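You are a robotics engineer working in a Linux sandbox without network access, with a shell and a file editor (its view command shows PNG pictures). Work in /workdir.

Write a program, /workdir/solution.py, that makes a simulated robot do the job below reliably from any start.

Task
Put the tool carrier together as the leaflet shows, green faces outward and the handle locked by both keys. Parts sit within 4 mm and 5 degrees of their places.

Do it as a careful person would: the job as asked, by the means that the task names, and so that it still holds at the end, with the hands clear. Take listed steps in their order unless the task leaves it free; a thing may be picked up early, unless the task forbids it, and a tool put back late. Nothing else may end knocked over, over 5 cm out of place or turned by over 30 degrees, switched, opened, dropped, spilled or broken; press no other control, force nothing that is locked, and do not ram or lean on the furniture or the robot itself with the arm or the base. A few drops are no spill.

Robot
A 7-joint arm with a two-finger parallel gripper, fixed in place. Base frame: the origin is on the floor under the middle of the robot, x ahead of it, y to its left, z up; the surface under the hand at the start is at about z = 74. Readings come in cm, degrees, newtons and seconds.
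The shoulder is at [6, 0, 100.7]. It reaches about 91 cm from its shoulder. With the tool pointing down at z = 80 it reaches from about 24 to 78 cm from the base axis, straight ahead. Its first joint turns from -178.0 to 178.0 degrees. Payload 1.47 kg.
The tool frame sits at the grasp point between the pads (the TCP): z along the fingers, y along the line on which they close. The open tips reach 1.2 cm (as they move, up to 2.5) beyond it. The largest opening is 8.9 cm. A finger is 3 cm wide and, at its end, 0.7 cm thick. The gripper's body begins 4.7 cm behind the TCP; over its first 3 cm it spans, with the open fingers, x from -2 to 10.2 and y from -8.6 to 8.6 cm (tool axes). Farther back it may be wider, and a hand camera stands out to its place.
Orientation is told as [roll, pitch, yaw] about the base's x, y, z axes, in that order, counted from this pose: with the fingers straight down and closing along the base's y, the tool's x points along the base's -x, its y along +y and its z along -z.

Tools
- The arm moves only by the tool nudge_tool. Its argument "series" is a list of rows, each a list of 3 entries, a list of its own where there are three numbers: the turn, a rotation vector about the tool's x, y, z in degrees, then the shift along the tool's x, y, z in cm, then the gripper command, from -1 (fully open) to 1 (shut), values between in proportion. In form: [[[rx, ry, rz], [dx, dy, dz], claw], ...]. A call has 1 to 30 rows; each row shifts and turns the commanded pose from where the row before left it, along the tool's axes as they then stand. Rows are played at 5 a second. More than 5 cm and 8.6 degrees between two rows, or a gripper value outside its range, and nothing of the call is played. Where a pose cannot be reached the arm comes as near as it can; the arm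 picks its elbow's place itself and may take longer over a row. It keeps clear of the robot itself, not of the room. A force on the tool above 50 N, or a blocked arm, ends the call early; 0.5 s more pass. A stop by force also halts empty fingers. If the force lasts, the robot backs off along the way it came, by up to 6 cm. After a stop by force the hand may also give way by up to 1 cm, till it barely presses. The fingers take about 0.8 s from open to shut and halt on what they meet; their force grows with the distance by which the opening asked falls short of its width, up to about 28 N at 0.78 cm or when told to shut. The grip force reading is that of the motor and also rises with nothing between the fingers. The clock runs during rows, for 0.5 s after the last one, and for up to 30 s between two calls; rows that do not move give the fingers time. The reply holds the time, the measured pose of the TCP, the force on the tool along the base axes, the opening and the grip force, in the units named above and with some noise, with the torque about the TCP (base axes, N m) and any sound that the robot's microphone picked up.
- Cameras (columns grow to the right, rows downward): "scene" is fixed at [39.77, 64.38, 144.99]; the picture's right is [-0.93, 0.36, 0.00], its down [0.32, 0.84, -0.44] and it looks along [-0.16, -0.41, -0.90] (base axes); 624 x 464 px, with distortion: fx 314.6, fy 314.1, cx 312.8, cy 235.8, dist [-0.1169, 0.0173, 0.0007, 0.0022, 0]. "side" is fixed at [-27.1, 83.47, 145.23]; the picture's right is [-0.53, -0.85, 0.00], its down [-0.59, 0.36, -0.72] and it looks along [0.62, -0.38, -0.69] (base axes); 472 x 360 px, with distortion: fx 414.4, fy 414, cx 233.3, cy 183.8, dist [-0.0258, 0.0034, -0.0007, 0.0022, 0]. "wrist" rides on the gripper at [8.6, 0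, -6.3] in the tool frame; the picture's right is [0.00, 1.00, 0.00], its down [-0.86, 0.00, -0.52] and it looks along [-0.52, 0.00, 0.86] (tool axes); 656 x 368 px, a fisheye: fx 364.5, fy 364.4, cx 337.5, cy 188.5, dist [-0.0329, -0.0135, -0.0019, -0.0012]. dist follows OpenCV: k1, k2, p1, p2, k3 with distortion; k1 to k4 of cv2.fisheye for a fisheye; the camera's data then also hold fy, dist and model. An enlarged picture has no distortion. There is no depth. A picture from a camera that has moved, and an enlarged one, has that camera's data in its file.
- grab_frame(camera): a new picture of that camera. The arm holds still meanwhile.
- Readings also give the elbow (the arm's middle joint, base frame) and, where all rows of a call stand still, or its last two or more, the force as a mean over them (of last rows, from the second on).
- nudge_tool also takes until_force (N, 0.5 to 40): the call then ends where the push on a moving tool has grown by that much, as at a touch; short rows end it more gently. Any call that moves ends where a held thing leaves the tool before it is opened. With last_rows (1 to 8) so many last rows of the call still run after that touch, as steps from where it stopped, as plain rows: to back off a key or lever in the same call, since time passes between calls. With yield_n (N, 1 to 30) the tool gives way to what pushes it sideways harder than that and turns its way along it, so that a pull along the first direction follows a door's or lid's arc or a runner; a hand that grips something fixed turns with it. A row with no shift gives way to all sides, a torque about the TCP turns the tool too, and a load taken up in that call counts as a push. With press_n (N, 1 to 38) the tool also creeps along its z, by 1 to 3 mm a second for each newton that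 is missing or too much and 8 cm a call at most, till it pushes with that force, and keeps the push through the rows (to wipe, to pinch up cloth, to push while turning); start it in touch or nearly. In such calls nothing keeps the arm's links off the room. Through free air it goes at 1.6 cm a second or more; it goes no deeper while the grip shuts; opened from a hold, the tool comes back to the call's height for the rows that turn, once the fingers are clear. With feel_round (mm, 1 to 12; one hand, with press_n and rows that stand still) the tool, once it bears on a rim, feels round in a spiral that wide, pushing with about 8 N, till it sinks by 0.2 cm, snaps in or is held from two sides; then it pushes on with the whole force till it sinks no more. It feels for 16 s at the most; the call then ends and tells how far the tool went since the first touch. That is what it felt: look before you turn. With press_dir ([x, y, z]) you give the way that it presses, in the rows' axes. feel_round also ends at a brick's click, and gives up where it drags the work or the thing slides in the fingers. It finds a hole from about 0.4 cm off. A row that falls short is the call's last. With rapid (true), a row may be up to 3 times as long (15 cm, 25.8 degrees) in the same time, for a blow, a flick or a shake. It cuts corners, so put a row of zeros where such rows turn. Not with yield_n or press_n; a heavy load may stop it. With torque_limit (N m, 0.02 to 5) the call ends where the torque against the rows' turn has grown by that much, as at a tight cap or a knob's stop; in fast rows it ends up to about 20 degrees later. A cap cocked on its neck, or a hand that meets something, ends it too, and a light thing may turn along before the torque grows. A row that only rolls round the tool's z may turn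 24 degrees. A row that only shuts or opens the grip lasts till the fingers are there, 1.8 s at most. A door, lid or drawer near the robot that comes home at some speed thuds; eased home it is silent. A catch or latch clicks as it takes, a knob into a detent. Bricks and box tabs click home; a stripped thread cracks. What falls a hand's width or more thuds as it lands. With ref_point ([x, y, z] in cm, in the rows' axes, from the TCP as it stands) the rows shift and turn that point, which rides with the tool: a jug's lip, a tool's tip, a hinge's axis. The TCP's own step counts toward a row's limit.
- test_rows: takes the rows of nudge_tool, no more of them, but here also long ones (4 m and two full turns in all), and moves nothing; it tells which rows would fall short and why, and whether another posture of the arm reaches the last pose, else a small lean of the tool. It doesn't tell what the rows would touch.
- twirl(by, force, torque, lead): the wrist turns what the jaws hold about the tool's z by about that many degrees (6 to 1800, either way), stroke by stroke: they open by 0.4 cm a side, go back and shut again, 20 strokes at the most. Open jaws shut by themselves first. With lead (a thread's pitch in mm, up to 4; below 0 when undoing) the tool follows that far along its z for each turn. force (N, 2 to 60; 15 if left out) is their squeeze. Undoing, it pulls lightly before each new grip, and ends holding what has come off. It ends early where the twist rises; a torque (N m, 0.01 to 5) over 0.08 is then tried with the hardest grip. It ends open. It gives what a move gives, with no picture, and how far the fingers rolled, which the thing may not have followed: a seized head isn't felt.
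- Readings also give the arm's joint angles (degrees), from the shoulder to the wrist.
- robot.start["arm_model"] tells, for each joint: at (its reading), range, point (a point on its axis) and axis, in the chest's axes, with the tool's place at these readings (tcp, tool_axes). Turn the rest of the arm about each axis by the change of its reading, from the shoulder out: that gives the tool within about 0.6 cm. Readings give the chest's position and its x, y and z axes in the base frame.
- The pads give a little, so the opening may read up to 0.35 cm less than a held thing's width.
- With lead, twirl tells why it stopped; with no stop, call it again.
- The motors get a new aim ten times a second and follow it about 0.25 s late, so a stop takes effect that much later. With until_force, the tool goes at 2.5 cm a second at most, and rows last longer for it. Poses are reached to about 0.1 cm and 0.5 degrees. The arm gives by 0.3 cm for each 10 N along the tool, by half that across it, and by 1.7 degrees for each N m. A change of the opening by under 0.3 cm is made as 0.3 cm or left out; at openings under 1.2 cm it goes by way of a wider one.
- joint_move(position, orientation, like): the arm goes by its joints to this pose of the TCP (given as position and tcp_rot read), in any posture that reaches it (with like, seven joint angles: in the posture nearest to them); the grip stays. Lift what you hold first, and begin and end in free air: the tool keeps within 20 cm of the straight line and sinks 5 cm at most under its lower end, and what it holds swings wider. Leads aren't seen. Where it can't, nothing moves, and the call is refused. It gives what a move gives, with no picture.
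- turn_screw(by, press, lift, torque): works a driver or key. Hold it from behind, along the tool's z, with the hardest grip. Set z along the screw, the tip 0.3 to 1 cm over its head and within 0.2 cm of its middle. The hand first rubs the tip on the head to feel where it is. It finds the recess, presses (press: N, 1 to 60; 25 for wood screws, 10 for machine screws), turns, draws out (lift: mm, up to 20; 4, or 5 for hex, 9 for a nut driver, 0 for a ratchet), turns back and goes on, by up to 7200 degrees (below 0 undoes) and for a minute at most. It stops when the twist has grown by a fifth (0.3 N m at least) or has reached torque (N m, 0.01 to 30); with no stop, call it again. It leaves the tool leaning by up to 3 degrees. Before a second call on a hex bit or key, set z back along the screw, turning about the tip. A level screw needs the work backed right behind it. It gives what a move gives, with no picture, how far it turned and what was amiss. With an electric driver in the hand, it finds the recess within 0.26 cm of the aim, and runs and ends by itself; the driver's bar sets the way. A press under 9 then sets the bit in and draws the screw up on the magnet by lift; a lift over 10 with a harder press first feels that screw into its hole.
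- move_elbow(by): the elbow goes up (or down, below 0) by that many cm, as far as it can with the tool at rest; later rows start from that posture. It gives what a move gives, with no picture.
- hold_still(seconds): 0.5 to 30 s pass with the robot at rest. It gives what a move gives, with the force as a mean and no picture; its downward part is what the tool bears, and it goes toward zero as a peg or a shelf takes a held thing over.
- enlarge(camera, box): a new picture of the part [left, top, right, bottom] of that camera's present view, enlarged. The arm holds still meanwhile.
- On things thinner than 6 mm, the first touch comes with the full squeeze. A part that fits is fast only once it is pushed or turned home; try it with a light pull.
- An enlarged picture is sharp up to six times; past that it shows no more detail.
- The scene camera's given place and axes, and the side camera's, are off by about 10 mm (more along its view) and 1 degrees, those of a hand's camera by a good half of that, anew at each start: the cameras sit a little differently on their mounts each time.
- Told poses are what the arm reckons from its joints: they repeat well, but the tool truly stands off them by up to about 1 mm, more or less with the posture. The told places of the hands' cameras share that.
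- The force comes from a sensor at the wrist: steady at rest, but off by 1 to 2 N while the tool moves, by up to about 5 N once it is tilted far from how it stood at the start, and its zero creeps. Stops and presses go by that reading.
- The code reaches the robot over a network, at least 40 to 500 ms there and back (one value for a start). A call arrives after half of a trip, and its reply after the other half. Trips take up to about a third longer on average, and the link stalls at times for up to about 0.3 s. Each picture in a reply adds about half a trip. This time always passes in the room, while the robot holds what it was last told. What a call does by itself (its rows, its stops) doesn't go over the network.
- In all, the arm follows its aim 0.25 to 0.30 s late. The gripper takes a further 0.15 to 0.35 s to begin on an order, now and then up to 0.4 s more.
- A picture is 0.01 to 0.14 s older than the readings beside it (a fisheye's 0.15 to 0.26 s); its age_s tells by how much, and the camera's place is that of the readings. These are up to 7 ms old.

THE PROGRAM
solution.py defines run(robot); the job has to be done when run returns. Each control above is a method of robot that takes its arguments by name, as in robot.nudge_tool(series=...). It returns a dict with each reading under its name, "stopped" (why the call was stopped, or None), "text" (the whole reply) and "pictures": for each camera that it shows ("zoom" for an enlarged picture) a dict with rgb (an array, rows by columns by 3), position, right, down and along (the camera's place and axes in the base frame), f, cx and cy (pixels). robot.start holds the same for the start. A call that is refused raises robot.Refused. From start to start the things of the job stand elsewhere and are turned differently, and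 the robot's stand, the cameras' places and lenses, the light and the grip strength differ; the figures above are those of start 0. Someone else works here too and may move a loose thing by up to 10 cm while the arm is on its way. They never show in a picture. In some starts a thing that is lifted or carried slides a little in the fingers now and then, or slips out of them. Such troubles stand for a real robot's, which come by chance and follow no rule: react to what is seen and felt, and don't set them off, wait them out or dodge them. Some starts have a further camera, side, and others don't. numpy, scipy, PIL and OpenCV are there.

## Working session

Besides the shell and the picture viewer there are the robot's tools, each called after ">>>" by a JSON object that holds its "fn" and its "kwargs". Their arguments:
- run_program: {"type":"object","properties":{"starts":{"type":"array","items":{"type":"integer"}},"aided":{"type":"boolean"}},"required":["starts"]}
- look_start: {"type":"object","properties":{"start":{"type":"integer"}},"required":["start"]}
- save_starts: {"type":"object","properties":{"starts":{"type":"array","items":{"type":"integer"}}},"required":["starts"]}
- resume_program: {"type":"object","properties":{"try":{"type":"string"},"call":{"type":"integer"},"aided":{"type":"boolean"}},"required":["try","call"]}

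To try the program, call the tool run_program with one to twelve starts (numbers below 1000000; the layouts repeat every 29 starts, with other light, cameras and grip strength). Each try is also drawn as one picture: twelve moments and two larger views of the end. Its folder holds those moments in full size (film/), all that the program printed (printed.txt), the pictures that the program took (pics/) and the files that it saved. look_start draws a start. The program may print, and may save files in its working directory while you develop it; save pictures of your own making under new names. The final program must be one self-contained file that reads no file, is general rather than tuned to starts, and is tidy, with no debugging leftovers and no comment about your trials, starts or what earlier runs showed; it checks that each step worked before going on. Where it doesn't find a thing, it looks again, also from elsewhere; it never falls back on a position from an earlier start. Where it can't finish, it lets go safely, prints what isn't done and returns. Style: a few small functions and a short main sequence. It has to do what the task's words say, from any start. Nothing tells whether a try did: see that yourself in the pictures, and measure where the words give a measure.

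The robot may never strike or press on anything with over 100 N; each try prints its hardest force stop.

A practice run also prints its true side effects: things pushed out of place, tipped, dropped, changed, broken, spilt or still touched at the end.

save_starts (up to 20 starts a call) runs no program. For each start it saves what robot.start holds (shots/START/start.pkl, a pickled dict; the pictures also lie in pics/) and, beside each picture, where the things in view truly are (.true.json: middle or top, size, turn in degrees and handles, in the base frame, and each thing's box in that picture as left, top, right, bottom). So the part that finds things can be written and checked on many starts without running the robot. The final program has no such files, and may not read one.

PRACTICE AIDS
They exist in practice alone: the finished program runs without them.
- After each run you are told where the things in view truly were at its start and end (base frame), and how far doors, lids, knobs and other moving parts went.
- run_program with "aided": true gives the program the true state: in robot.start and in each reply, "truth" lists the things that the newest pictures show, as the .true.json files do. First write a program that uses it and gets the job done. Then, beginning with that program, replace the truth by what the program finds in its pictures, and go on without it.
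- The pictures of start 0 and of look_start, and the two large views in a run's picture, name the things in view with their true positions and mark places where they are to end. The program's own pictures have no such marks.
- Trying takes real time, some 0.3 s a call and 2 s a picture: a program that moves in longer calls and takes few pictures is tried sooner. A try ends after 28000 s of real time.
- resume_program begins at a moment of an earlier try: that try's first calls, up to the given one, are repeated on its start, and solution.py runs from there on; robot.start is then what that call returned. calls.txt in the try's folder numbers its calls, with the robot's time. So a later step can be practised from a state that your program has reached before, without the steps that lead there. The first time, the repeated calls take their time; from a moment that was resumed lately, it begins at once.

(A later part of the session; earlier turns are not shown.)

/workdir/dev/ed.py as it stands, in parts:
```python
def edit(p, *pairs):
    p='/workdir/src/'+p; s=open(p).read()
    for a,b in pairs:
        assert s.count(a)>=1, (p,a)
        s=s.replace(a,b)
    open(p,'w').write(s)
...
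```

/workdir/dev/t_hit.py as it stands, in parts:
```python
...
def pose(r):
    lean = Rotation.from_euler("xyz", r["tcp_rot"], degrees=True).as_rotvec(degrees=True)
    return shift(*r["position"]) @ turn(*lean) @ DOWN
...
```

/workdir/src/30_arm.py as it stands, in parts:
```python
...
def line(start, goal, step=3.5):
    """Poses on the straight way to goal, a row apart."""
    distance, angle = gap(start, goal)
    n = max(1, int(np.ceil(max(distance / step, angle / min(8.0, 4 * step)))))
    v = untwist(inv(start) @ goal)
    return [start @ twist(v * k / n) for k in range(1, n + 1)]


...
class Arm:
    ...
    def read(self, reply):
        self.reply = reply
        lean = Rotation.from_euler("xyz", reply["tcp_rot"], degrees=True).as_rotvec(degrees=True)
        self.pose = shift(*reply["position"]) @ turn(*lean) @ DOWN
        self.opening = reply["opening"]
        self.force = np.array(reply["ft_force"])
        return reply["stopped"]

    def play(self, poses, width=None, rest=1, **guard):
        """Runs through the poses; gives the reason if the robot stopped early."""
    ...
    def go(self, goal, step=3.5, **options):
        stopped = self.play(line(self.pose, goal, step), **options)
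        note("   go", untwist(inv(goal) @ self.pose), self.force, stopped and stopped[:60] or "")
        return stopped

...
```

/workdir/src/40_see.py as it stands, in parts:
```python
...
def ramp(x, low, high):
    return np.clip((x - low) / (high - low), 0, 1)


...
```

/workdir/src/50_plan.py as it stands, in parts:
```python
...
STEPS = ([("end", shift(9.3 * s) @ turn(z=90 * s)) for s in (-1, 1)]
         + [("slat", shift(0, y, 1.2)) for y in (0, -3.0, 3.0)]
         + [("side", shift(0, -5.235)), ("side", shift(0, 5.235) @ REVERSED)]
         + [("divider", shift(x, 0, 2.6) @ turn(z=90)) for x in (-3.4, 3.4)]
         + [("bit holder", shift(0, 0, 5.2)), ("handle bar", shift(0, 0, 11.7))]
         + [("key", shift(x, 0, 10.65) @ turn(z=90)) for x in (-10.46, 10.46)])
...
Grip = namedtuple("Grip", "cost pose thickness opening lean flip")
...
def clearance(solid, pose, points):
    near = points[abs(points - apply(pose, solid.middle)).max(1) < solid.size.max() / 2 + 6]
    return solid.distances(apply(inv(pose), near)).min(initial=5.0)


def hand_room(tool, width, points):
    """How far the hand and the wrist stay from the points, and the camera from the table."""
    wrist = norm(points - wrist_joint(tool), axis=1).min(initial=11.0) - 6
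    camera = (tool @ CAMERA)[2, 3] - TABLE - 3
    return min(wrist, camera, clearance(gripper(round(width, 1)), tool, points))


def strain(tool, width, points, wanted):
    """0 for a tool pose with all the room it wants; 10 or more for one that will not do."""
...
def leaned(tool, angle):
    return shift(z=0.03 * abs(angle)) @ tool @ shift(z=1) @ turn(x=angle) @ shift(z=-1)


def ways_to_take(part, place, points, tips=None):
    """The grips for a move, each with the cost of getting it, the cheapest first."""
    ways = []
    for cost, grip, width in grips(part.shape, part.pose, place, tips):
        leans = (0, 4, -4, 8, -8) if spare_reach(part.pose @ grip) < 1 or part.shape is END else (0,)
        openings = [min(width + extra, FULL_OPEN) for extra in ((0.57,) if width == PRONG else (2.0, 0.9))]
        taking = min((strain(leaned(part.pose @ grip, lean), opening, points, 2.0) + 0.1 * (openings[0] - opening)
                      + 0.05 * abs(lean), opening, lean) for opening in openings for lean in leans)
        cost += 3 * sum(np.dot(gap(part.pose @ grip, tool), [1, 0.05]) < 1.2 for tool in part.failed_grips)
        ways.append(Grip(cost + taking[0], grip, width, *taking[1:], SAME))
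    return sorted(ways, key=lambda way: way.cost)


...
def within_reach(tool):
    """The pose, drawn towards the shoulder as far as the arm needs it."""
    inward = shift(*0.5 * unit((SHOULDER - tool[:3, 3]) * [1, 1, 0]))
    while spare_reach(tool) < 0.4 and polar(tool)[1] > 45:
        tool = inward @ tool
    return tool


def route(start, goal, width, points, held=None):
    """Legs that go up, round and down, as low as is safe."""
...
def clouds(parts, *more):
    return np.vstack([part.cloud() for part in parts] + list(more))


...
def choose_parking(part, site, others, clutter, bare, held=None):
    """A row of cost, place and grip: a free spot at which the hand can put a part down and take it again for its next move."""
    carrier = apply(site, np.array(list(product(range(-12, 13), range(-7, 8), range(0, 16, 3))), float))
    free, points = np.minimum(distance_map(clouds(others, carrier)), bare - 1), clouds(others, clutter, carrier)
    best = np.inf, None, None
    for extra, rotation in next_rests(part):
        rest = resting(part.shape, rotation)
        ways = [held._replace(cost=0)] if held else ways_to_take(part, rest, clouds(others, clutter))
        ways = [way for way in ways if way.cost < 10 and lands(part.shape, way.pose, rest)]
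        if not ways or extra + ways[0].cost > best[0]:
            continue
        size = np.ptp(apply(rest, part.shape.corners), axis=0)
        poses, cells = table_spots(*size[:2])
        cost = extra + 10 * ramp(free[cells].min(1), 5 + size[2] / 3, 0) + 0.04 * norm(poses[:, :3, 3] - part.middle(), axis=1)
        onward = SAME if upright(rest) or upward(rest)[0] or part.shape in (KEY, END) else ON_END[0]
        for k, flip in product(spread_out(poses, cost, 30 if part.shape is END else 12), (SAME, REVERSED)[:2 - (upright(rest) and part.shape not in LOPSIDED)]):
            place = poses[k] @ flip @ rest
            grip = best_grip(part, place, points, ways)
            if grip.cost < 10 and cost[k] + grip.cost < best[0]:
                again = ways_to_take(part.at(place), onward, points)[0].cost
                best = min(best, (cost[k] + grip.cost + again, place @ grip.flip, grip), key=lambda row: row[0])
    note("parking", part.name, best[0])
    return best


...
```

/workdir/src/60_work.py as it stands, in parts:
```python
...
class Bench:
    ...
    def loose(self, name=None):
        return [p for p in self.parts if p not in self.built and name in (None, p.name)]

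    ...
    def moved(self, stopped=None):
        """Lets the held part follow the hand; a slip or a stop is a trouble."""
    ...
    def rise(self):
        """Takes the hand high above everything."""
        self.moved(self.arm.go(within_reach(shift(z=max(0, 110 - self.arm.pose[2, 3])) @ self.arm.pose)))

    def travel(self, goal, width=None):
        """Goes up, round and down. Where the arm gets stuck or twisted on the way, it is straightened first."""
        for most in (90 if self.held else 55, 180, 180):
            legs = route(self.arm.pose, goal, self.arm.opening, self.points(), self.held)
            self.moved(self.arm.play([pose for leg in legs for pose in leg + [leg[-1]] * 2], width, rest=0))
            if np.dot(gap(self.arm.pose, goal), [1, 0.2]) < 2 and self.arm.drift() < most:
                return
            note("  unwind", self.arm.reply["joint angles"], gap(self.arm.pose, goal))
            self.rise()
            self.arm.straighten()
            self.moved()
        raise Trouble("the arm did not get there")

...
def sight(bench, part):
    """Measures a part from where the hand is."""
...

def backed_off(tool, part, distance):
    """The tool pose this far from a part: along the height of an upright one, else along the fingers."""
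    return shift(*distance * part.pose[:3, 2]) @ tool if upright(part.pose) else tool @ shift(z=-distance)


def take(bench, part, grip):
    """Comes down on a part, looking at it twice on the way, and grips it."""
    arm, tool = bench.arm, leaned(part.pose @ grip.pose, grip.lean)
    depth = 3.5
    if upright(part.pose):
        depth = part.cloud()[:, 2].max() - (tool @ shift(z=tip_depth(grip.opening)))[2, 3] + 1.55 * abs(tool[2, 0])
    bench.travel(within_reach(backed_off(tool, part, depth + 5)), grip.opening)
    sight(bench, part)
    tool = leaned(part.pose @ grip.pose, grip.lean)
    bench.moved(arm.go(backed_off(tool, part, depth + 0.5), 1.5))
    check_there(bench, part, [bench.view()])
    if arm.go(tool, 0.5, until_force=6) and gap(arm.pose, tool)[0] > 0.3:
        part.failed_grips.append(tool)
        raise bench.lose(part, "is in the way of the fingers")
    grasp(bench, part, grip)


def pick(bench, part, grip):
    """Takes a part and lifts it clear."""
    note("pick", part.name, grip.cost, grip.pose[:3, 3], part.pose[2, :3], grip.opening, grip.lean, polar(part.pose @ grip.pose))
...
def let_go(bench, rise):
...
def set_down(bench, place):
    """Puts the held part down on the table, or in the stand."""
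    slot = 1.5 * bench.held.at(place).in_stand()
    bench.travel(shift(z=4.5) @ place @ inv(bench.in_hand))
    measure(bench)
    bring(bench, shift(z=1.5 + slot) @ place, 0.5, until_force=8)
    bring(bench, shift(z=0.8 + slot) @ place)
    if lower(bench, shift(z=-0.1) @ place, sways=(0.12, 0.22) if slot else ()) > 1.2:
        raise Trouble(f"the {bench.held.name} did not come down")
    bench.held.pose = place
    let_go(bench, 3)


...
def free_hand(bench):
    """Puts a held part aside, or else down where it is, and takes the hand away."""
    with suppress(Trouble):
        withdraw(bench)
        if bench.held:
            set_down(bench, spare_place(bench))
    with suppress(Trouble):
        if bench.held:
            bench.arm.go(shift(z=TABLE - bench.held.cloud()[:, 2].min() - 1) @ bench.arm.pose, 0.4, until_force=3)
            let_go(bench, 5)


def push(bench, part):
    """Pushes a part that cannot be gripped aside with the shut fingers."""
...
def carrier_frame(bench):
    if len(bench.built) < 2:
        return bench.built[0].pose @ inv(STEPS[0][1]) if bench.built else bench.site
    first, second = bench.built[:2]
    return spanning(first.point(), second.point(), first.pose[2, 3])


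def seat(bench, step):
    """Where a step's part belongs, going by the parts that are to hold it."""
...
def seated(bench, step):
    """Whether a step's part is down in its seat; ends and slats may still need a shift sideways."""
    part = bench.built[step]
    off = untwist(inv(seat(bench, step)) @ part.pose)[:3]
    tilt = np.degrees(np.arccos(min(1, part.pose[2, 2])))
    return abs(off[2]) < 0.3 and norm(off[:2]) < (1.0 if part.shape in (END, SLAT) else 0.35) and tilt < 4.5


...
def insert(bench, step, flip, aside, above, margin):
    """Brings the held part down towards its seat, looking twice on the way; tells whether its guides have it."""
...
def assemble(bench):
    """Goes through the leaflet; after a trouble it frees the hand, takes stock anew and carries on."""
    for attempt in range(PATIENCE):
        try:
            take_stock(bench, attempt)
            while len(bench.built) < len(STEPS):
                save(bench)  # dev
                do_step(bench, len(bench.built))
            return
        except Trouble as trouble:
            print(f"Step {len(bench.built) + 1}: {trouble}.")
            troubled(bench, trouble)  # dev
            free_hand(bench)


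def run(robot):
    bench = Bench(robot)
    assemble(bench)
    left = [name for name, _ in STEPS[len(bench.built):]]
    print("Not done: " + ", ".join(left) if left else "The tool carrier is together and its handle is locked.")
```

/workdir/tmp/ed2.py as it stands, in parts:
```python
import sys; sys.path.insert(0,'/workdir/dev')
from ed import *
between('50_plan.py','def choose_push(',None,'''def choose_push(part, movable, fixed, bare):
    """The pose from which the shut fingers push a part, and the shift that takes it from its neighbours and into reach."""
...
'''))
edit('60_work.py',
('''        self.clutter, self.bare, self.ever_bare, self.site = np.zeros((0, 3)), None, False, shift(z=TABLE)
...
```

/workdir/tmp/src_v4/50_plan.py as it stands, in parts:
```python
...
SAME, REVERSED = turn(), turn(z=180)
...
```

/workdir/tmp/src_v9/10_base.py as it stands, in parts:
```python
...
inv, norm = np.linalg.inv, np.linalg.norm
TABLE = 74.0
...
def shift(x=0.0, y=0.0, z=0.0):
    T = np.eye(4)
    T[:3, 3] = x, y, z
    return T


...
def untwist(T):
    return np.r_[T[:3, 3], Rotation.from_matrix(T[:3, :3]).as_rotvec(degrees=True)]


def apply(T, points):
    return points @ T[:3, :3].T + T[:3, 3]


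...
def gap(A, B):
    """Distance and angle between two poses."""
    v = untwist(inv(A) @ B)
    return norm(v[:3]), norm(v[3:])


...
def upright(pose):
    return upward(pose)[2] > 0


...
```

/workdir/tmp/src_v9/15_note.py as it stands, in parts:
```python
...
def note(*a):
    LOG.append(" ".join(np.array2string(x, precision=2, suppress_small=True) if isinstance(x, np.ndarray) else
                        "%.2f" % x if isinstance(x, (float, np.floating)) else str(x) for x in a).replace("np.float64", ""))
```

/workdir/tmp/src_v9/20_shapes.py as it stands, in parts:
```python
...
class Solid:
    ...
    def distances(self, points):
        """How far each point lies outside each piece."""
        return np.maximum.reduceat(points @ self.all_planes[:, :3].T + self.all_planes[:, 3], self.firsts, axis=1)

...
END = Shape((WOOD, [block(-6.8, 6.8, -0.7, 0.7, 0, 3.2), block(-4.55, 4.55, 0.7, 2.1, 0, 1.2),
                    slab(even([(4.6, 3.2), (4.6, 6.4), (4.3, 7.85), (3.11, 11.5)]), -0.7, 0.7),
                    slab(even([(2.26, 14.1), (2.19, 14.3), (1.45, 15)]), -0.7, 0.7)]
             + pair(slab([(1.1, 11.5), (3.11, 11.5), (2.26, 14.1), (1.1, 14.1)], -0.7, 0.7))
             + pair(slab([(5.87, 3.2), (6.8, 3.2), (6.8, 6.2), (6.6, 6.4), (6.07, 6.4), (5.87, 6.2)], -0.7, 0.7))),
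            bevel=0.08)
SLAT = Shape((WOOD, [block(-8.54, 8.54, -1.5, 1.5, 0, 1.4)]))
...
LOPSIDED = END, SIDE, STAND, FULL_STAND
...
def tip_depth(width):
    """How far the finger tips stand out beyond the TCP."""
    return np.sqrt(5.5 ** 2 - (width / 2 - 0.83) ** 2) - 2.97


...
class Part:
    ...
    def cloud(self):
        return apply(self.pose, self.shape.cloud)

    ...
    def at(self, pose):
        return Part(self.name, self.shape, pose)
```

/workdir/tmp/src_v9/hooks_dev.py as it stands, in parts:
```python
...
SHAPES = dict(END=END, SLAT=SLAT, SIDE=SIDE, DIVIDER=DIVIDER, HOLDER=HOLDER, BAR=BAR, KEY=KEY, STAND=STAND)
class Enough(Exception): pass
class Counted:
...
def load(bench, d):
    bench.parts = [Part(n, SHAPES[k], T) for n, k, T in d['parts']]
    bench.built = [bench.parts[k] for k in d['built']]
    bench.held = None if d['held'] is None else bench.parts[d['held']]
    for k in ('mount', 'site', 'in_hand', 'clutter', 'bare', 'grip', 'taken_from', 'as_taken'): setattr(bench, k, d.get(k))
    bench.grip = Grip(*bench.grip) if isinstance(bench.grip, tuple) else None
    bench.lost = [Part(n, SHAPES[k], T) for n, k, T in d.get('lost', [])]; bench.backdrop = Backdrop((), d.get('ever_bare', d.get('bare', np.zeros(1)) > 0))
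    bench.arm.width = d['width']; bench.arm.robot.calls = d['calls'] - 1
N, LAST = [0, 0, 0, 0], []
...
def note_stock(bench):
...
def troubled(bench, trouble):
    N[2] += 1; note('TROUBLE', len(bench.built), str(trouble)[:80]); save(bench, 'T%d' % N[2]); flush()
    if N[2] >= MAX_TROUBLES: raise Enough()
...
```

```bash
cd /workdir; cp -r src tmp/src_v10; cat dev/ed.py; cat src/build.sh; cat > tmp/e1.py <<'E'
import sys; sys.path.insert(0,'/workdir/dev')
from ed import *
edit('50_plan.py', '''    near = points[abs(points - apply(pose, solid.middle)).max(1) < solid.size.max() / 2 + 6]
    return solid.distances(apply(inv(pose), near)).min(initial=5.0)
''', '''    points = apply(inv(pose), points)
    return solid.distances(points[(abs(points - solid.middle) < solid.size / 2 + 2).all(1)]).min(initial=2.0)
''')
edit('50_plan.py', '''def ways_to_take(part, place, points, tips=None):
''', '''def backed_off(tool, part, distance):
    """The tool pose this far from a part: along the height of an upright one, else along the fingers."""
    return shift(*distance * part.pose[:3, 2]) @ tool if upright(part.pose) else tool @ shift(z=-distance)


def lookouts(part, tool, opening):
    """The two poses from which the hand looks at a part on its way down to it."""
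    depth = 3.5
    if upright(part.pose):
        depth = part.cloud()[:, 2].max() - (tool @ shift(z=tip_depth(opening)))[2, 3] + 1.55 * abs(tool[2, 0])
    return within_reach(backed_off(tool, part, depth + 5)), backed_off(tool, part, depth + 0.5)


def way_in_cost(part, tool, opening, points):
    """From 0 to 10: how close to things the hand passes before it gets to a part that is not upright."""
    far, near = lookouts(part, tool, opening)
    poses = line(near, far, 2.3) + line(far, within_reach(shift(z=12) @ far), 2.4)
    points = clouds([part], points)
    points = points[points[:, 2] > far[2, 3] - 8]
    return 10 * ramp(min(hand_room(pose, opening, points) for pose in poses), 0.7, 0.1)


def ways_to_take(part, place, points, tips=None):
''')
edit('50_plan.py', '''        taking = min((strain(leaned(part.pose @ grip, lean), opening, points, 2.0) + 0.1 * (openings[0] - opening)
                      + 0.05 * abs(lean), opening, lean) for opening in openings for lean in leans)
        cost += 3 * sum(np.dot(gap(part.pose @ grip, tool), [1, 0.05]) < 1.2 for tool in part.failed_grips)
        ways.append(Grip(cost + taking[0], grip, width, *taking[1:], SAME))
''', '''        taking, opening, lean = min((strain(leaned(part.pose @ grip, lean), opening, points, 2.0) + 0.05 * abs(lean)
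                                     + 0.1 * (openings[0] - opening), opening, lean) for opening in openings for lean in leans)
        if taking < 10 and not upright(part.pose):
            taking += way_in_cost(part, leaned(part.pose @ grip, lean), opening, points)
        cost += 3 * sum(np.dot(gap(part.pose @ grip, tool), [1, 0.05]) < 1.2 for tool in part.failed_grips)
        ways.append(Grip(cost + taking, grip, width, opening, lean, SAME))
''')
edit('60_work.py', '''def backed_off(tool, part, distance):
    """The tool pose this far from a part: along the height of an upright one, else along the fingers."""
    return shift(*distance * part.pose[:3, 2]) @ tool if upright(part.pose) else tool @ shift(z=-distance)


''', '')
edit('60_work.py', '''    depth = 3.5
    if upright(part.pose):
        depth = part.cloud()[:, 2].max() - (tool @ shift(z=tip_depth(grip.opening)))[2, 3] + 1.55 * abs(tool[2, 0])
    bench.travel(within_reach(backed_off(tool, part, depth + 5)), grip.opening)
    sight(bench, part)
    tool = leaned(part.pose @ grip.pose, grip.lean)
    bench.moved(arm.go(backed_off(tool, part, depth + 0.5), 1.5))
''', '''    bench.travel(lookouts(part, tool, grip.opening)[0], grip.opening)
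    sight(bench, part)
    tool = leaned(part.pose @ grip.pose, grip.lean)
    bench.moved(arm.go(lookouts(part, tool, grip.opening)[1], 1.5, until_force=10))
''')
E
python3 tmp/e1.py; cat dev/t_state.py
```

```text
def edit(p, *pairs):
    p='/workdir/src/'+p; s=open(p).read()
    for a,b in pairs:
        assert s.count(a)>=1, (p,a)
        s=s.replace(a,b)
    open(p,'w').write(s)
def between(p,a,b,new):
    p='/workdir/src/'+p; s=open(p).read(); i=s.index(a); j=s.index(b,i) if b else len(s); open(p,'w').write(s[:i]+new+s[j:])
#!/bin/bash
# build.sh [resume-tuple] [until] [max troubles]
cd /workdir/src; (cat [0-9]*.py; echo "RESUME = ${1:-None}"; echo "UNTIL = ${2:-13}"; echo "MAX_TROUBLES = ${3:-5}"; echo "DROPS = ${4:-()}"; echo "DROP_SHARE = ${5:-0.7}"; cat hooks_dev.py) > /workdir/solution.py; python3 -m py_compile /workdir/solution.py
# plan offline for all tumbled parts in a saved state: t_state.py run state
from ld import *
import time
for a in sys.argv[1:]:
    run,k=a.split(',')
    b,d=bench_from(f'/workdir/runs/{run}/state{k}.pkl')
    for p in b.lost: b.parts.append(p)
    b.lost=[]
    for p in b.movable():
        if p.pose[2,2]>0.999: continue
        t0=time.time(); place,g=parking(b,p)
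        out='park to %s %s lean %.0f,%.0f w %.1f/%.1f take %s put %s'%(place[:3,3],upward(place),lean_of(p.pose,g.pose),lean_of(place,g.pose),g.thickness,g.opening,polar(p.pose@g.pose),polar(place@g.pose)) if g else 'BLOCKED'
        print(a,p.name,p.middle(),p.pose[2,:3],S.LOG[-1],out,'%.0fs'%(time.time()-t0),flush=True)
        t0=time.time(); tool,way=choose_push(p,[q for q in b.movable() if q is not p],b.fixed(),b.bare)
        print('    push',tool is not None and (tool[:3,3],way,polar(tool)),'%.0fs'%(time.time()-t0))Traceback (most recent call last):
  File "/workdir/tmp/e1.py", line 3, in <module>
    edit('50_plan.py', '''    near = points[abs(points - apply(pose, solid.middle)).max(1) < solid.size.max() / 2 + 6]
    ~~~~^^^^^^^^^^^^^^^^^^^^^^^^^^^^^^^^^^^^^^^^^^^^^^^^^^^^^^^^^^^^^^^^^^^^^^^^^^^^^^^^^^^^^^^^^^^^^^^^^^^^^^^^^^^^^^
        return solid.distances(apply(inv(pose), near)).min(initial=5.0)
        ^^^^^^^^^^^^^^^^^^^^^^^^^^^^^^^^^^^^^^^^^^^^^^^^^^^^^^^^^^^^^^^
    ''', '''    points = apply(inv(pose), points)
    ^^^^^^^^^^^^^^^^^^^^^^^^^^^^^^^^^^^^^^^^^^^^^
        return solid.distances(points[(abs(points - solid.middle) < solid.size / 2 + 2).all(1)]).min(initial=2.0)
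        ^^^^^^^^^^^^^^^^^^^^^^^^^^^^^^^^^^^^^^^^^^^^^^^^^^^^^^^^^^^^^^^^^^^^^^^^^^^^^^^^^^^^^^^^^^^^^^^^^^^^^^^^^
    ''')
    ^^^^
  File "/workdir/dev/ed.py", line 3, in edit
    for a,b in pairs:
        ^^^
ValueError: too many values to unpack (expected 2)
```

```bash
cd /workdir; sed -i 's/^from ed import \*$/from ed import edit as ed0, between\ndef edit(p,a,b): ed0(p,(a,b))/' tmp/e1.py; cat >> tmp/e1.py <<'E'
edit('50_plan.py', '''    far, near = lookouts(part, tool, opening)
    poses = line''', '''    if upright(part.pose):
        return 0
    far, near = lookouts(part, tool, opening)
    poses = line''')
edit('50_plan.py', '''"""From 0 to 10: how close to things the hand passes before it gets to a part that is not upright."""''',
 '''"""From 0 to 10: how close to things the hand passes on its slanting way to or from a part that is not upright."""''')
edit('50_plan.py', "if taking < 10 and not upright(part.pose):", "if taking < 10:")
edit('50_plan.py', '''                again = ways_to_take(part.at(place), onward, points)[0].cost
                best = min(best, (cost[k] + grip.cost + again, place @ grip.flip, grip), key=lambda row: row[0])
''', '''                later = way_in_cost(part.at(place), place @ grip.pose, grip.opening, points)
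                later += ways_to_take(part.at(place), onward, points)[0].cost
                best = min(best, (cost[k] + grip.cost + later, place @ grip.flip, grip), key=lambda row: row[0])
''')
edit('60_work.py', '''    bench.held.pose = place
    let_go(bench, 3)
''', '''    bench.held.pose = place
    let_go(bench, 3 if upright(place) else 8.5)
''')
edit('60_work.py', '''        """Goes up, round and down. Where the arm gets stuck or twisted on the way, it is straightened first."""
        for most in (90 if self.held else 55, 180, 180):
            legs = route(self.arm.pose, goal, self.arm.opening, self.points(), self.held)
            self.moved(self.arm.play([pose for leg in legs for pose in leg + [leg[-1]] * 2], width, rest=0))
''', '''        """Goes up, round and down, the last bit by feel. Where the arm gets stuck or twisted, it is straightened first."""
        for most in (90 if self.held else 55, 180, 180):
            *legs, down = route(self.arm.pose, goal, self.arm.opening, self.points(), self.held)
            legs += [[pose for pose in down if self.held or pose[2, 3] > FEEL_BELOW]]
            self.moved(self.arm.play([pose for leg in legs for pose in leg + leg[-1:] * 2], width, rest=0))
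            if len(legs[-1]) < len(down) and gap(self.arm.pose, self.arm.sent)[0] < 2:
                self.moved(self.arm.go(goal, until_force=10))
''')
E
echo
```

```text
(no output)
```

```bash
cd /workdir; python3 - <<'E'
s=open('tmp/e1.py').read()
i=s.index("''', '''        \"\"\"Goes up, round and down, the last bit")
s=s[:i]+'''\'\'\', \'\'\'        """Goes up, round and down, the last bit by feel. Where the arm gets stuck or twisted, it is straightened first."""
        for most in (90 if self.held else 55, 180, 180):
            up, across, down = route(self.arm.pose, goal, self.arm.opening, self.points(), self.held)
            fast = up + up[-1:] * 2 + across + across[-1:] * 2 + [pose for pose in down if pose[2, 3] > TABLE + 20]
            self.moved(self.arm.play(fast, width, rest=2))
            if gap(fast[-1], goal)[0] > 0.01 and gap(self.arm.pose, fast[-1])[0] < 2:
                self.moved(self.arm.go(goal, until_force=10))
\'\'\')
'''
s+='''
edit('60_work.py', """        bench.held, second.pose = second, place
        let_go(bench, 3)
        for slat in bench.built[2:]:
            slat.pose = shift(*-(inv(carrier_frame(bench)) @ slat.pose)[0, 3] * carrier_frame(bench)[:3, 0]) @ slat.pose
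""", """        on_ledges = [inv(carrier_frame(bench)) @ slat.pose for slat in bench.built[2:]]
        bench.held, second.pose = second, place
        let_go(bench, 3)
        for slat, pose in zip(bench.built[2:], on_ledges):
            slat.pose = carrier_frame(bench) @ shift(-pose[0, 3]) @ pose
""")
edit('60_work.py', """def seated(bench, step):
    \\"\\"\\"Whether a step's part is down in its seat; ends and slats may still need a shift sideways.\\"\\"\\"
    part = bench.built[step]
    off = untwist(inv(seat(bench, step)) @ part.pose)[:3]
    tilt = np.degrees(np.arccos(min(1, part.pose[2, 2])))
    return abs(off[2]) < 0.3 and norm(off[:2]) < (1.0 if part.shape in (END, SLAT) else 0.35) and tilt < 4.5
""", """def seated(bench, step, part):
    \\"\\"\\"Whether a part is down in a step's seat, the right way round; ends and slats may still need a shift sideways.\\"\\"\\"
    off = inv(seat(bench, step)) @ part.pose
    facing = off[0, 0] if part.shape in LOPSIDED else abs(off[0, 0])
    tilt = np.degrees(np.arccos(min(1, off[2, 2])))
    near = abs(off[2, 3]) < 0.3 and norm(off[:2, 3]) < (1.0 if part.shape in (END, SLAT) else 0.35)
    return near and tilt < 4.5 and facing > 0.98
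""")
edit('60_work.py', "seated(bench, len(bench.built) - 1)", "seated(bench, len(bench.built) - 1, part)")
edit('60_work.py', """    note_stock(bench)  # dev
""", """    note_stock(bench)  # dev
    for step, (name, _) in enumerate(STEPS):
        if len(bench.built) == step > 0:
            bench.built += [p for p in bench.loose(name) if seated(bench, step, p)][:1]
""")
'''
open('tmp/e1.py','w').write(s)
E
python3 tmp/e1.py && bash src/build.sh None 13 12 && cd dev && time python3 t_state.py 054_start43,T1 054_start43,T3
```

```text
054_start43,T3 side [55.08 20.   85.4 ] [-1.  0.  0.] parking side 5.21 park to [56.72 16.99 85.4 ] [-1. -0. -0.] lean 38,38 w 1.2/3.2 take [ 20.2   50.94  86.17  41.97  25.41 -28.25] put [ 19.01  53.63  86.17  72.74  36.29 -11.28] 8s
    push (array([49.85, 15.44, 77.19]), array([1.41, 1.41, 0.  ]), array([  19.4 ,   46.49,   77.19, -154.4 ,    1.45,  -29.97])) 4s
054_start43,T3 side [20.64 64.58 75.85] [-0.02  0.94  0.35] parking side 12.97 park to [18.66 59.33 74.6 ] [0. 1. 0.] lean 24,15 w 6.4/8.4 take [ 76.7   65.94  77.64 -27.59  24.14   2.09] put [ 75.39  58.9   76.5  149.94  -7.51 -12.98] 3s
    push (array([17.66, 69.75, 79.46]), array([ 4.5 , -7.79,  0.  ]), array([80.51, 70.72, 79.46, 39.49,  0.  ,  0.  ])) 4s
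real	0m19.650s
user	0m19.640s
sys	0m0.241s
```

```bash
cd /workdir; cat > tmp/e2.py <<'E'
import sys; sys.path.insert(0,'/workdir/dev')
from ed import *
edit('60_work.py', ('''    """Puts a held part aside, or else down where it is, and takes the hand away."""
    with suppress(Trouble):
''','''    """Puts a held part aside, or else down where it is, and takes the hand away."""
    with suppress(Exception):
'''),('''            let_go(bench, 5)

''','''            let_go(bench, 5)
        bench.rise()

'''),('''    with suppress(Trouble):
        if bench.held:
''','''    with suppress(Exception):
        if bench.held:
'''),('''        except Trouble as trouble:
''','''        except Exception as trouble:
'''),('''    """Goes through the leaflet; after a trouble it frees the hand, takes stock anew and carries on."""''',
'''    """Goes through the leaflet; whatever goes wrong, it frees the hand, takes stock anew and carries on."""'''))
edit('hooks_dev.py', ('class Enough(Exception)','class Enough(BaseException)'),
 ("""    N[2] += 1; note('TROUBLE'""","""    if not isinstance(trouble, Trouble): note('BUG', traceback.format_exc()[-1200:])
    N[2] += 1; note('TROUBLE'"""))
E
python3 tmp/e2.py; grep -n "def free_hand" -A14 src/60_work.py; grep -n "def take_stock" -A6 src/60_work.py; bash src/build.sh None 13 12
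```

```text
316:def free_hand(bench):
317-    """Puts a held part aside, or else down where it is, and takes the hand away."""
318-    with suppress(Exception):
319-        withdraw(bench)
320-        if bench.held:
321-            set_down(bench, spare_place(bench))
322-    with suppress(Exception):
323-        if bench.held:
324-            bench.arm.go(shift(z=TABLE - bench.held.cloud()[:, 2].min() - 1) @ bench.arm.pose, 0.4, until_force=3)
325-            let_go(bench, 5)
326-        bench.rise()
327-
328-
329-def push(bench, part):
330-    """Pushes a part that cannot be gripped aside with the shut fingers."""
124:def take_stock(bench, attempt):
125-    """Tours the table with the wrist camera and finds the kit; each attempt has other viewpoints."""
126-    bench.rise()
127-    bench.arm.jaws(FULL_OPEN)
128-    views = tuple(bench.view_of(around(bearing - 7 * attempt % 11, radius, TABLE)[:3, 3], roll, pitch, 47)
129-                  for bearing, radius, roll, pitch in TOUR)
130-    keep_tour(bench, views)  # dev
```

>>> {"fn": "run_program", "kwargs": {"starts": [43,44,45,46,48]}}

```text
start 43: the program ran to its end; ended at 1129 s after 455 calls; force stops 0; side effects: none; picture: runs/055_start43/film.png
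truly, at the start (base frame, cm): carrier end middle [38.7, 56.7, 81.5], turned -65.0 degrees; carrier end middle [65.0, 24.8, 81.5], turned -132.0 degrees; floor slat middle [57.2, 9.8, 74.7], turned 70.0 degrees; floor slat middle [56.3, 37.2, 74.7], turned 42.0 degrees; floor slat middle [49.5, 18.6, 74.7], turned 65.0 degrees; carrier side middle [25.2, 57.8, 77.2], turned 53.0 degrees; carrier divider middle [33.5, 30.3, 76.4], turned 74.0 degrees; handle key middle [42.0, 27.9, 77.3], turned 74.0 degrees; carrier side middle [21.9, 63.2, 77.2], turned -126.0 degrees; carrier divider middle [34.8, 34.9, 76.4], turned 74.0 degrees; handle key middle [43.3, 32.6, 77.3], turned 74.0 degrees; bit holder middle [49.4, 53.3, 74.8], turned 21.0 degrees; handle bar middle [16.9, 66.1, 75.1], turned 43.0 degrees; slotted stand middle [36.5, 32.0, 74.9], turned -16.0 degrees
truly, at the end (base frame, cm): carrier end middle [46.2, 42.2, 81.5], turned 164.0 degrees; carrier end middle [29.6, 46.7, 81.5], turned -16.0 degrees; floor slat middle [37.9, 44.5, 75.9], turned -15.0 degrees; floor slat middle [37.1, 41.6, 75.9], turned -15.0 degrees; floor slat middle [38.7, 47.4, 75.9], turned 165.0 degrees; carrier side middle [39.3, 49.4, 77.2], turned 165.0 degrees; carrier divider middle [34.6, 45.3, 78.5], turned 165.0 degrees; handle key middle [48.0, 41.7, 87.5], turned 165.0 degrees; carrier side middle [36.5, 39.4, 77.2], turned -15.0 degrees; carrier divider middle [41.2, 43.5, 78.5], turned 165.0 degrees; handle key middle [27.8, 47.1, 87.5], turned -15.0 degrees; bit holder middle [37.9, 44.4, 80.0], turned 165.0 degrees; handle bar middle [37.9, 44.4, 86.8], turned -15.0 degrees; slotted stand middle [36.4, 31.9, 74.9], turned -15.0 degrees; carrier leaflet middle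 [65.4, 63.7, 87.3], turned -46.0 degrees
truly, parts that move: third grey pliers jaw turns from 0 (shut) to 28 (open) degrees: 13.1 at the start, 13.1 to 13.1 on the way, 13.1 at the end
Step 3: the slat is not where it was.
The tool carrier is together and its handle is locked.

start 44: the program ran to its end; ended at 1089 s after 448 calls; force stops 0; side effects: none; picture: runs/055_start44/film.png
truly, at the start (base frame, cm): carrier end middle [39.1, 55.7, 81.5], turned -30.0 degrees; carrier end middle [66.2, 33.4, 81.5], turned -163.0 degrees; floor slat middle [50.3, 33.2, 74.7], turned -48.0 degrees; floor slat middle [56.4, 22.3, 74.7], turned 46.0 degrees; floor slat middle [61.4, 13.1, 74.7], turned 28.0 degrees; carrier side middle [30.7, 58.7, 77.2], turned 44.0 degrees; carrier divider middle [33.2, 34.2, 76.4], turned 48.0 degrees; handle key middle [39.8, 28.4, 77.3], turned 48.0 degrees; carrier side middle [28.3, 66.8, 77.2], turned -124.0 degrees; carrier divider middle [36.4, 37.8, 76.4], turned 48.0 degrees; handle key middle [43.0, 32.0, 77.3], turned 48.0 degrees; bit holder middle [51.9, 51.0, 74.8], turned -8.0 degrees; handle bar middle [20.2, 73.5, 75.1], turned 52.0 degrees; slotted stand middle [36.6, 34.4, 74.9], turned -42.0 degrees
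truly, at the end (base frame, cm): carrier end middle [65.8, 14.0, 81.5], turned 131.0 degrees; carrier end middle [54.5, 27.0, 81.5], turned -49.0 degrees; floor slat middle [57.9, 18.5, 75.9], turned 132.0 degrees; floor slat middle [62.4, 22.5, 75.9], turned 132.0 degrees; floor slat middle [60.1, 20.5, 75.9], turned 132.0 degrees; carrier side middle [64.1, 23.9, 77.2], turned 131.0 degrees; carrier divider middle [62.4, 17.9, 78.5], turned 131.0 degrees; handle key middle [67.1, 12.7, 87.5], turned 131.0 degrees; carrier side middle [56.2, 17.0, 77.2], turned -49.0 degrees; carrier divider middle [57.9, 23.0, 78.5], turned 131.0 degrees; handle key middle [53.3, 28.4, 87.5], turned -49.0 degrees; bit holder middle [60.1, 20.5, 80.0], turned -49.0 degrees; handle bar middle [60.2, 20.5, 86.8], turned -49.0 degrees; walnut rail middle [71.6, 8.6, 74.9], turned 44.0 degrees; walnut rail middle [77.2, 3.0, 74.9], turned 46.0 degrees; soccer ball middle [88.5, 31.9, 84.2], turned -56.0 degrees
The tool carrier is together and its handle is locked.

start 45: the program ran to its end; ended at 1051 s after 415 calls; force stops 0; side effects: none; picture: runs/055_start45/film.png
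truly, at the start (base frame, cm): carrier end middle [30.9, 59.3, 81.5], turned -77.0 degrees; carrier end middle [63.0, 39.2, 81.5], turned -130.0 degrees; floor slat middle [47.0, 52.2, 74.7], turned -142.0 degrees; floor slat middle [44.5, 29.5, 74.7], turned 45.0 degrees; floor slat middle [52.7, 24.7, 74.7], turned 57.0 degrees; carrier side middle [21.7, 62.3, 77.2], turned 40.0 degrees; carrier divider middle [21.7, 43.9, 76.4], turned 55.0 degrees; handle key middle [28.9, 38.9, 77.3], turned 55.0 degrees; carrier side middle [15.0, 66.4, 77.2], turned -140.0 degrees; carrier divider middle [24.5, 47.9, 76.4], turned 55.0 degrees; handle key middle [31.7, 42.8, 77.3], turned 55.0 degrees; bit holder middle [42.3, 35.8, 74.8], turned 40.0 degrees; handle bar middle [17.7, 79.4, 75.1], turned -132.0 degrees; slotted stand middle [25.1, 44.5, 74.9], turned -35.0 degrees
truly, at the end (base frame, cm): carrier end middle [61.7, 24.9, 81.5], turned 101.0 degrees; carrier end middle [58.3, 41.7, 81.5], turned -79.0 degrees; floor slat middle [59.9, 33.2, 75.9], turned -78.0 degrees; floor slat middle [62.9, 33.8, 75.9], turned 102.0 degrees; floor slat middle [57.0, 32.6, 75.9], turned -78.0 degrees; carrier side middle [54.9, 32.3, 77.2], turned -79.0 degrees; carrier divider middle [59.3, 36.7, 78.5], turned 101.0 degrees; handle key middle [57.9, 43.6, 87.5], turned -78.0 degrees; carrier side middle [65.2, 34.3, 77.2], turned 101.0 degrees; carrier divider middle [60.7, 30.0, 78.5], turned 101.0 degrees; handle key middle [62.1, 23.1, 87.5], turned -78.0 degrees; bit holder middle [60.0, 33.3, 80.0], turned -79.0 degrees; handle bar middle [60.0, 33.3, 86.8], turned -78.0 degrees; walnut rail middle [64.5, 15.7, 74.9], turned 44.0 degrees; soccer ball middle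 [79.4, 48.0, 84.2], turned -61.0 degrees; walnut rail middle [70.2, 10.0, 74.9], turned 46.0 degrees
The tool carrier is together and its handle is locked.

start 46: the program ran to its end; ended at 1160 s after 452 calls; force stops 0; side effects: none; picture: runs/055_start46/film.png
truly, at the start (base frame, cm): carrier end middle [31.3, 58.2, 81.5], turned -52.0 degrees; carrier end middle [62.1, 35.2, 81.5], turned -111.0 degrees; floor slat middle [42.4, 45.5, 74.7], turned -171.0 degrees; floor slat middle [44.3, 28.9, 74.7], turned -114.0 degrees; floor slat middle [54.9, 18.6, 74.7], turned 56.0 degrees; carrier side middle [14.0, 59.3, 77.2], turned 53.0 degrees; carrier divider middle [23.8, 38.3, 76.4], turned 60.0 degrees; handle key middle [31.4, 33.9, 77.3], turned 60.0 degrees; carrier side middle [16.5, 68.8, 77.2], turned -137.0 degrees; carrier divider middle [26.2, 42.4, 76.4], turned 60.0 degrees; handle key middle [33.8, 38.0, 77.3], turned 60.0 degrees; bit holder middle [33.9, 68.3, 74.8], turned 45.0 degrees; handle bar middle [16.1, 77.0, 75.1], turned 54.0 degrees; slotted stand middle [27.1, 39.2, 74.9], turned -30.0 degrees
truly, at the end (base frame, cm): carrier end middle [41.2, 50.2, 81.5], turned -22.0 degrees; carrier end middle [57.2, 43.8, 81.5], turned 158.0 degrees; floor slat middle [48.1, 44.3, 75.9], turned -22.0 degrees; floor slat middle [49.2, 47.1, 75.9], turned 158.0 degrees; floor slat middle [50.4, 49.9, 75.9], turned 158.0 degrees; carrier side middle [51.1, 51.9, 77.2], turned 158.0 degrees; carrier divider middle [46.1, 48.3, 78.5], turned 158.0 degrees; handle key middle [59.0, 43.2, 87.5], turned -22.0 degrees; carrier side middle [47.2, 42.1, 77.2], turned -22.0 degrees; carrier divider middle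 [52.3, 45.8, 78.5], turned 158.0 degrees; handle key middle [39.5, 50.9, 87.5], turned -22.0 degrees; bit holder middle [49.2, 47.1, 80.0], turned 158.0 degrees; handle bar middle [49.3, 47.0, 86.8], turned -22.0 degrees; slotted stand middle [27.1, 39.2, 74.9], turned -30.0 degrees; soccer ball middle [81.8, 44.5, 84.2], turned -46.0 degrees; carrier leaflet middle [49.5, 79.8, 87.3], turned -49.0 degrees
truly, parts that move: third grey pliers jaw turns from 0 (shut) to 28 (open) degrees: 27.4 at the start, 27.4 to 27.4 on the way, 27.4 at the end
The tool carrier is together and its handle is locked.

start 48: the program ran to its end; ended at 1385 s after 603 calls; force stops 0; side effects: none; picture: runs/055_start48/film.png
truly, at the start (base frame, cm): carrier end middle [33.2, 54.5, 81.5], turned -56.0 degrees; carrier end middle [63.0, 45.1, 81.5], turned -138.0 degrees; floor slat middle [50.1, 21.3, 74.7], turned 47.0 degrees; floor slat middle [60.1, 18.2, 74.7], turned 44.0 degrees; floor slat middle [53.5, 37.1, 74.7], turned -117.0 degrees; carrier side middle [21.7, 54.7, 77.2], turned 41.0 degrees; carrier divider middle [31.4, 30.5, 76.4], turned 69.0 degrees; handle key middle [39.6, 27.4, 77.3], turned 69.0 degrees; carrier side middle [16.8, 58.9, 77.2], turned -130.0 degrees; carrier divider middle [33.1, 35.0, 76.4], turned 69.0 degrees; handle key middle [41.3, 31.9, 77.3], turned 69.0 degrees; bit holder middle [38.6, 46.7, 74.8], turned 118.0 degrees; handle bar middle [14.1, 66.3, 75.1], turned 41.0 degrees; slotted stand middle [34.5, 31.9, 74.9], turned -21.0 degrees
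truly, at the end (base frame, cm): carrier end middle [46.9, 18.4, 81.5], turned -45.0 degrees; carrier end middle [59.0, 6.1, 81.5], turned 135.0 degrees; floor slat middle [53.1, 12.3, 75.9], turned -46.0 degrees; floor slat middle [50.9, 10.2, 75.9], turned -46.0 degrees; floor slat middle [55.2, 14.4, 75.9], turned 134.0 degrees; carrier side middle [49.2, 8.6, 77.2], turned -46.0 degrees; carrier divider middle [50.6, 14.7, 78.5], turned 135.0 degrees; handle key middle [45.7, 19.8, 87.5], turned -45.0 degrees; carrier side middle [56.6, 15.9, 77.2], turned 134.0 degrees; carrier divider middle [55.3, 9.8, 78.5], turned -45.0 degrees; handle key middle [60.3, 4.8, 87.5], turned 134.0 degrees; bit holder middle [52.9, 12.3, 80.0], turned -46.0 degrees; handle bar middle [53.0, 12.2, 86.8], turned -46.0 degrees; walnut rail middle [68.0, 5.1, 74.9], turned 44.0 degrees; walnut rail middle [73.7, -0.6, 74.9], turned 46.0 degrees; slotted stand middle [34.5, 31.9, 74.9], turned -21.0 degrees
truly, parts that move: third grey pliers jaw turns from 0 (shut) to 28 (open) degrees: 13.1 at the start, 13.1 to 13.1 on the way, 13.1 at the end
Step 1: the slat slipped out of the fingers.
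Step 1: the end slipped out of the fingers.
Step 7: the side slipped out of the fingers.
The tool carrier is together and its handle is locked.
```

```bash
cd /workdir; grep -c BUG runs/055_*/log.txt; grep -E "TROUBLE|unwind|parking|hemmed|push |wobble" runs/055_*/log.txt | cut -c1-170; cat > dev/forces.py <<'E'
# calls that end with a notable force: forces.py run...
import sys,pickle,numpy as np,glob
for pat in sys.argv[1:]:
  for f in sorted(glob.glob('/workdir/runs/%s/calls.pkl'%pat)):
    log=pickle.load(open(f,'rb'))
    out=[(i+1,len(a.get('series',[])),a.get('until_force'),round(float(np.linalg.norm(r['ft_force'])),1),bool(r['stopped'])) for i,(k,a,r) in enumerate(log) if k!='enlarge' and (np.linalg.norm(r['ft_force'])>6 or (r['stopped'] and a.get('until_force',99)>=8))]
    print(f.split('/')[-2],out)
E
python3 dev/forces.py '05[1-5]_*'
```

```text
runs/055_start43/log.txt:0
runs/055_start44/log.txt:0
runs/055_start45/log.txt:0
runs/055_start46/log.txt:0
runs/055_start48/log.txt:0
runs/055_start43/log.txt:TROUBLE 2 the slat is not where it was
runs/055_start44/log.txt:parking slat 5.52
runs/055_start44/log.txt:parking slat 7.50
runs/055_start44/log.txt:parking slat 7.90
runs/055_start44/log.txt:  wobble 1.57 [ 0.8 -1.5 -0.5] False
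runs/055_start45/log.txt:parking slat 7.52
runs/055_start45/log.txt:  wobble 0.77 [ 0.3 -0.4 -1.1] False
runs/055_start45/log.txt:  wobble 0.90 [ 0.2 -0.5 -0.2] False
runs/055_start46/log.txt:parking slat 5.02
runs/055_start46/log.txt:  wobble 0.65 [1.  0.1 0. ] False
runs/055_start46/log.txt:  wobble 2.22 [0.5 0.9 2.8] False
runs/055_start48/log.txt:parking slat 5.31
runs/055_start48/log.txt:parking slat 3.34
runs/055_start48/log.txt:TROUBLE 0 the slat slipped out of the fingers
runs/055_start48/log.txt:parking slat 0.20
runs/055_start48/log.txt:TROUBLE 0 the end slipped out of the fingers
runs/055_start48/log.txt:TROUBLE 6 the side slipped out of the fingers
runs/055_start48/log.txt:  unwind [-8.1, -23.8, 73.8, 147.1, -3.4, 37.6, 87.8] ((0.05416624647496749), (0.20327983116860995))
runs/055_start48/log.txt:  wobble 0.93 [-0.7  0.6  2. ] False
051_start29 []
051_start31 [(80, 17, None, 0.1, True), (201, 21, None, 0.7, True)]
051_start37 []
051_start52 []
051_start57 []
052_start33 []
052_start34 []
052_start47 []
052_start50 []
052_start54 []
053_start30 []
053_start32 []
053_start35 []
053_start36 [(83, 2, None, 8.1, False)]
053_start38 [(403, 27, None, 0.9, True)]
054_start39 [(166, 20, None, 1.4, True), (333, 25, 9, 2.9, True)]
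054_start40 []
054_start41 [(50, 18, None, 1.3, True), (305, 25, 9, 2.3, True), (369, 30, None, 0.8, True), (509, 30, None, 0.6, True)]
054_start42 []
054_start43 [(176, 30, None, 0.7, True), (235, 30, None, 17.6, False), (238, 15, None, 15.1, False), (362, 26, None, 1.7, True)]
055_start43 []
055_start44 []
055_start45 []
055_start46 []
055_start48 [(64, 16, None, 0.6, True), (130, 30, None, 0.4, True), (360, 28, None, 0.6, True)]
```

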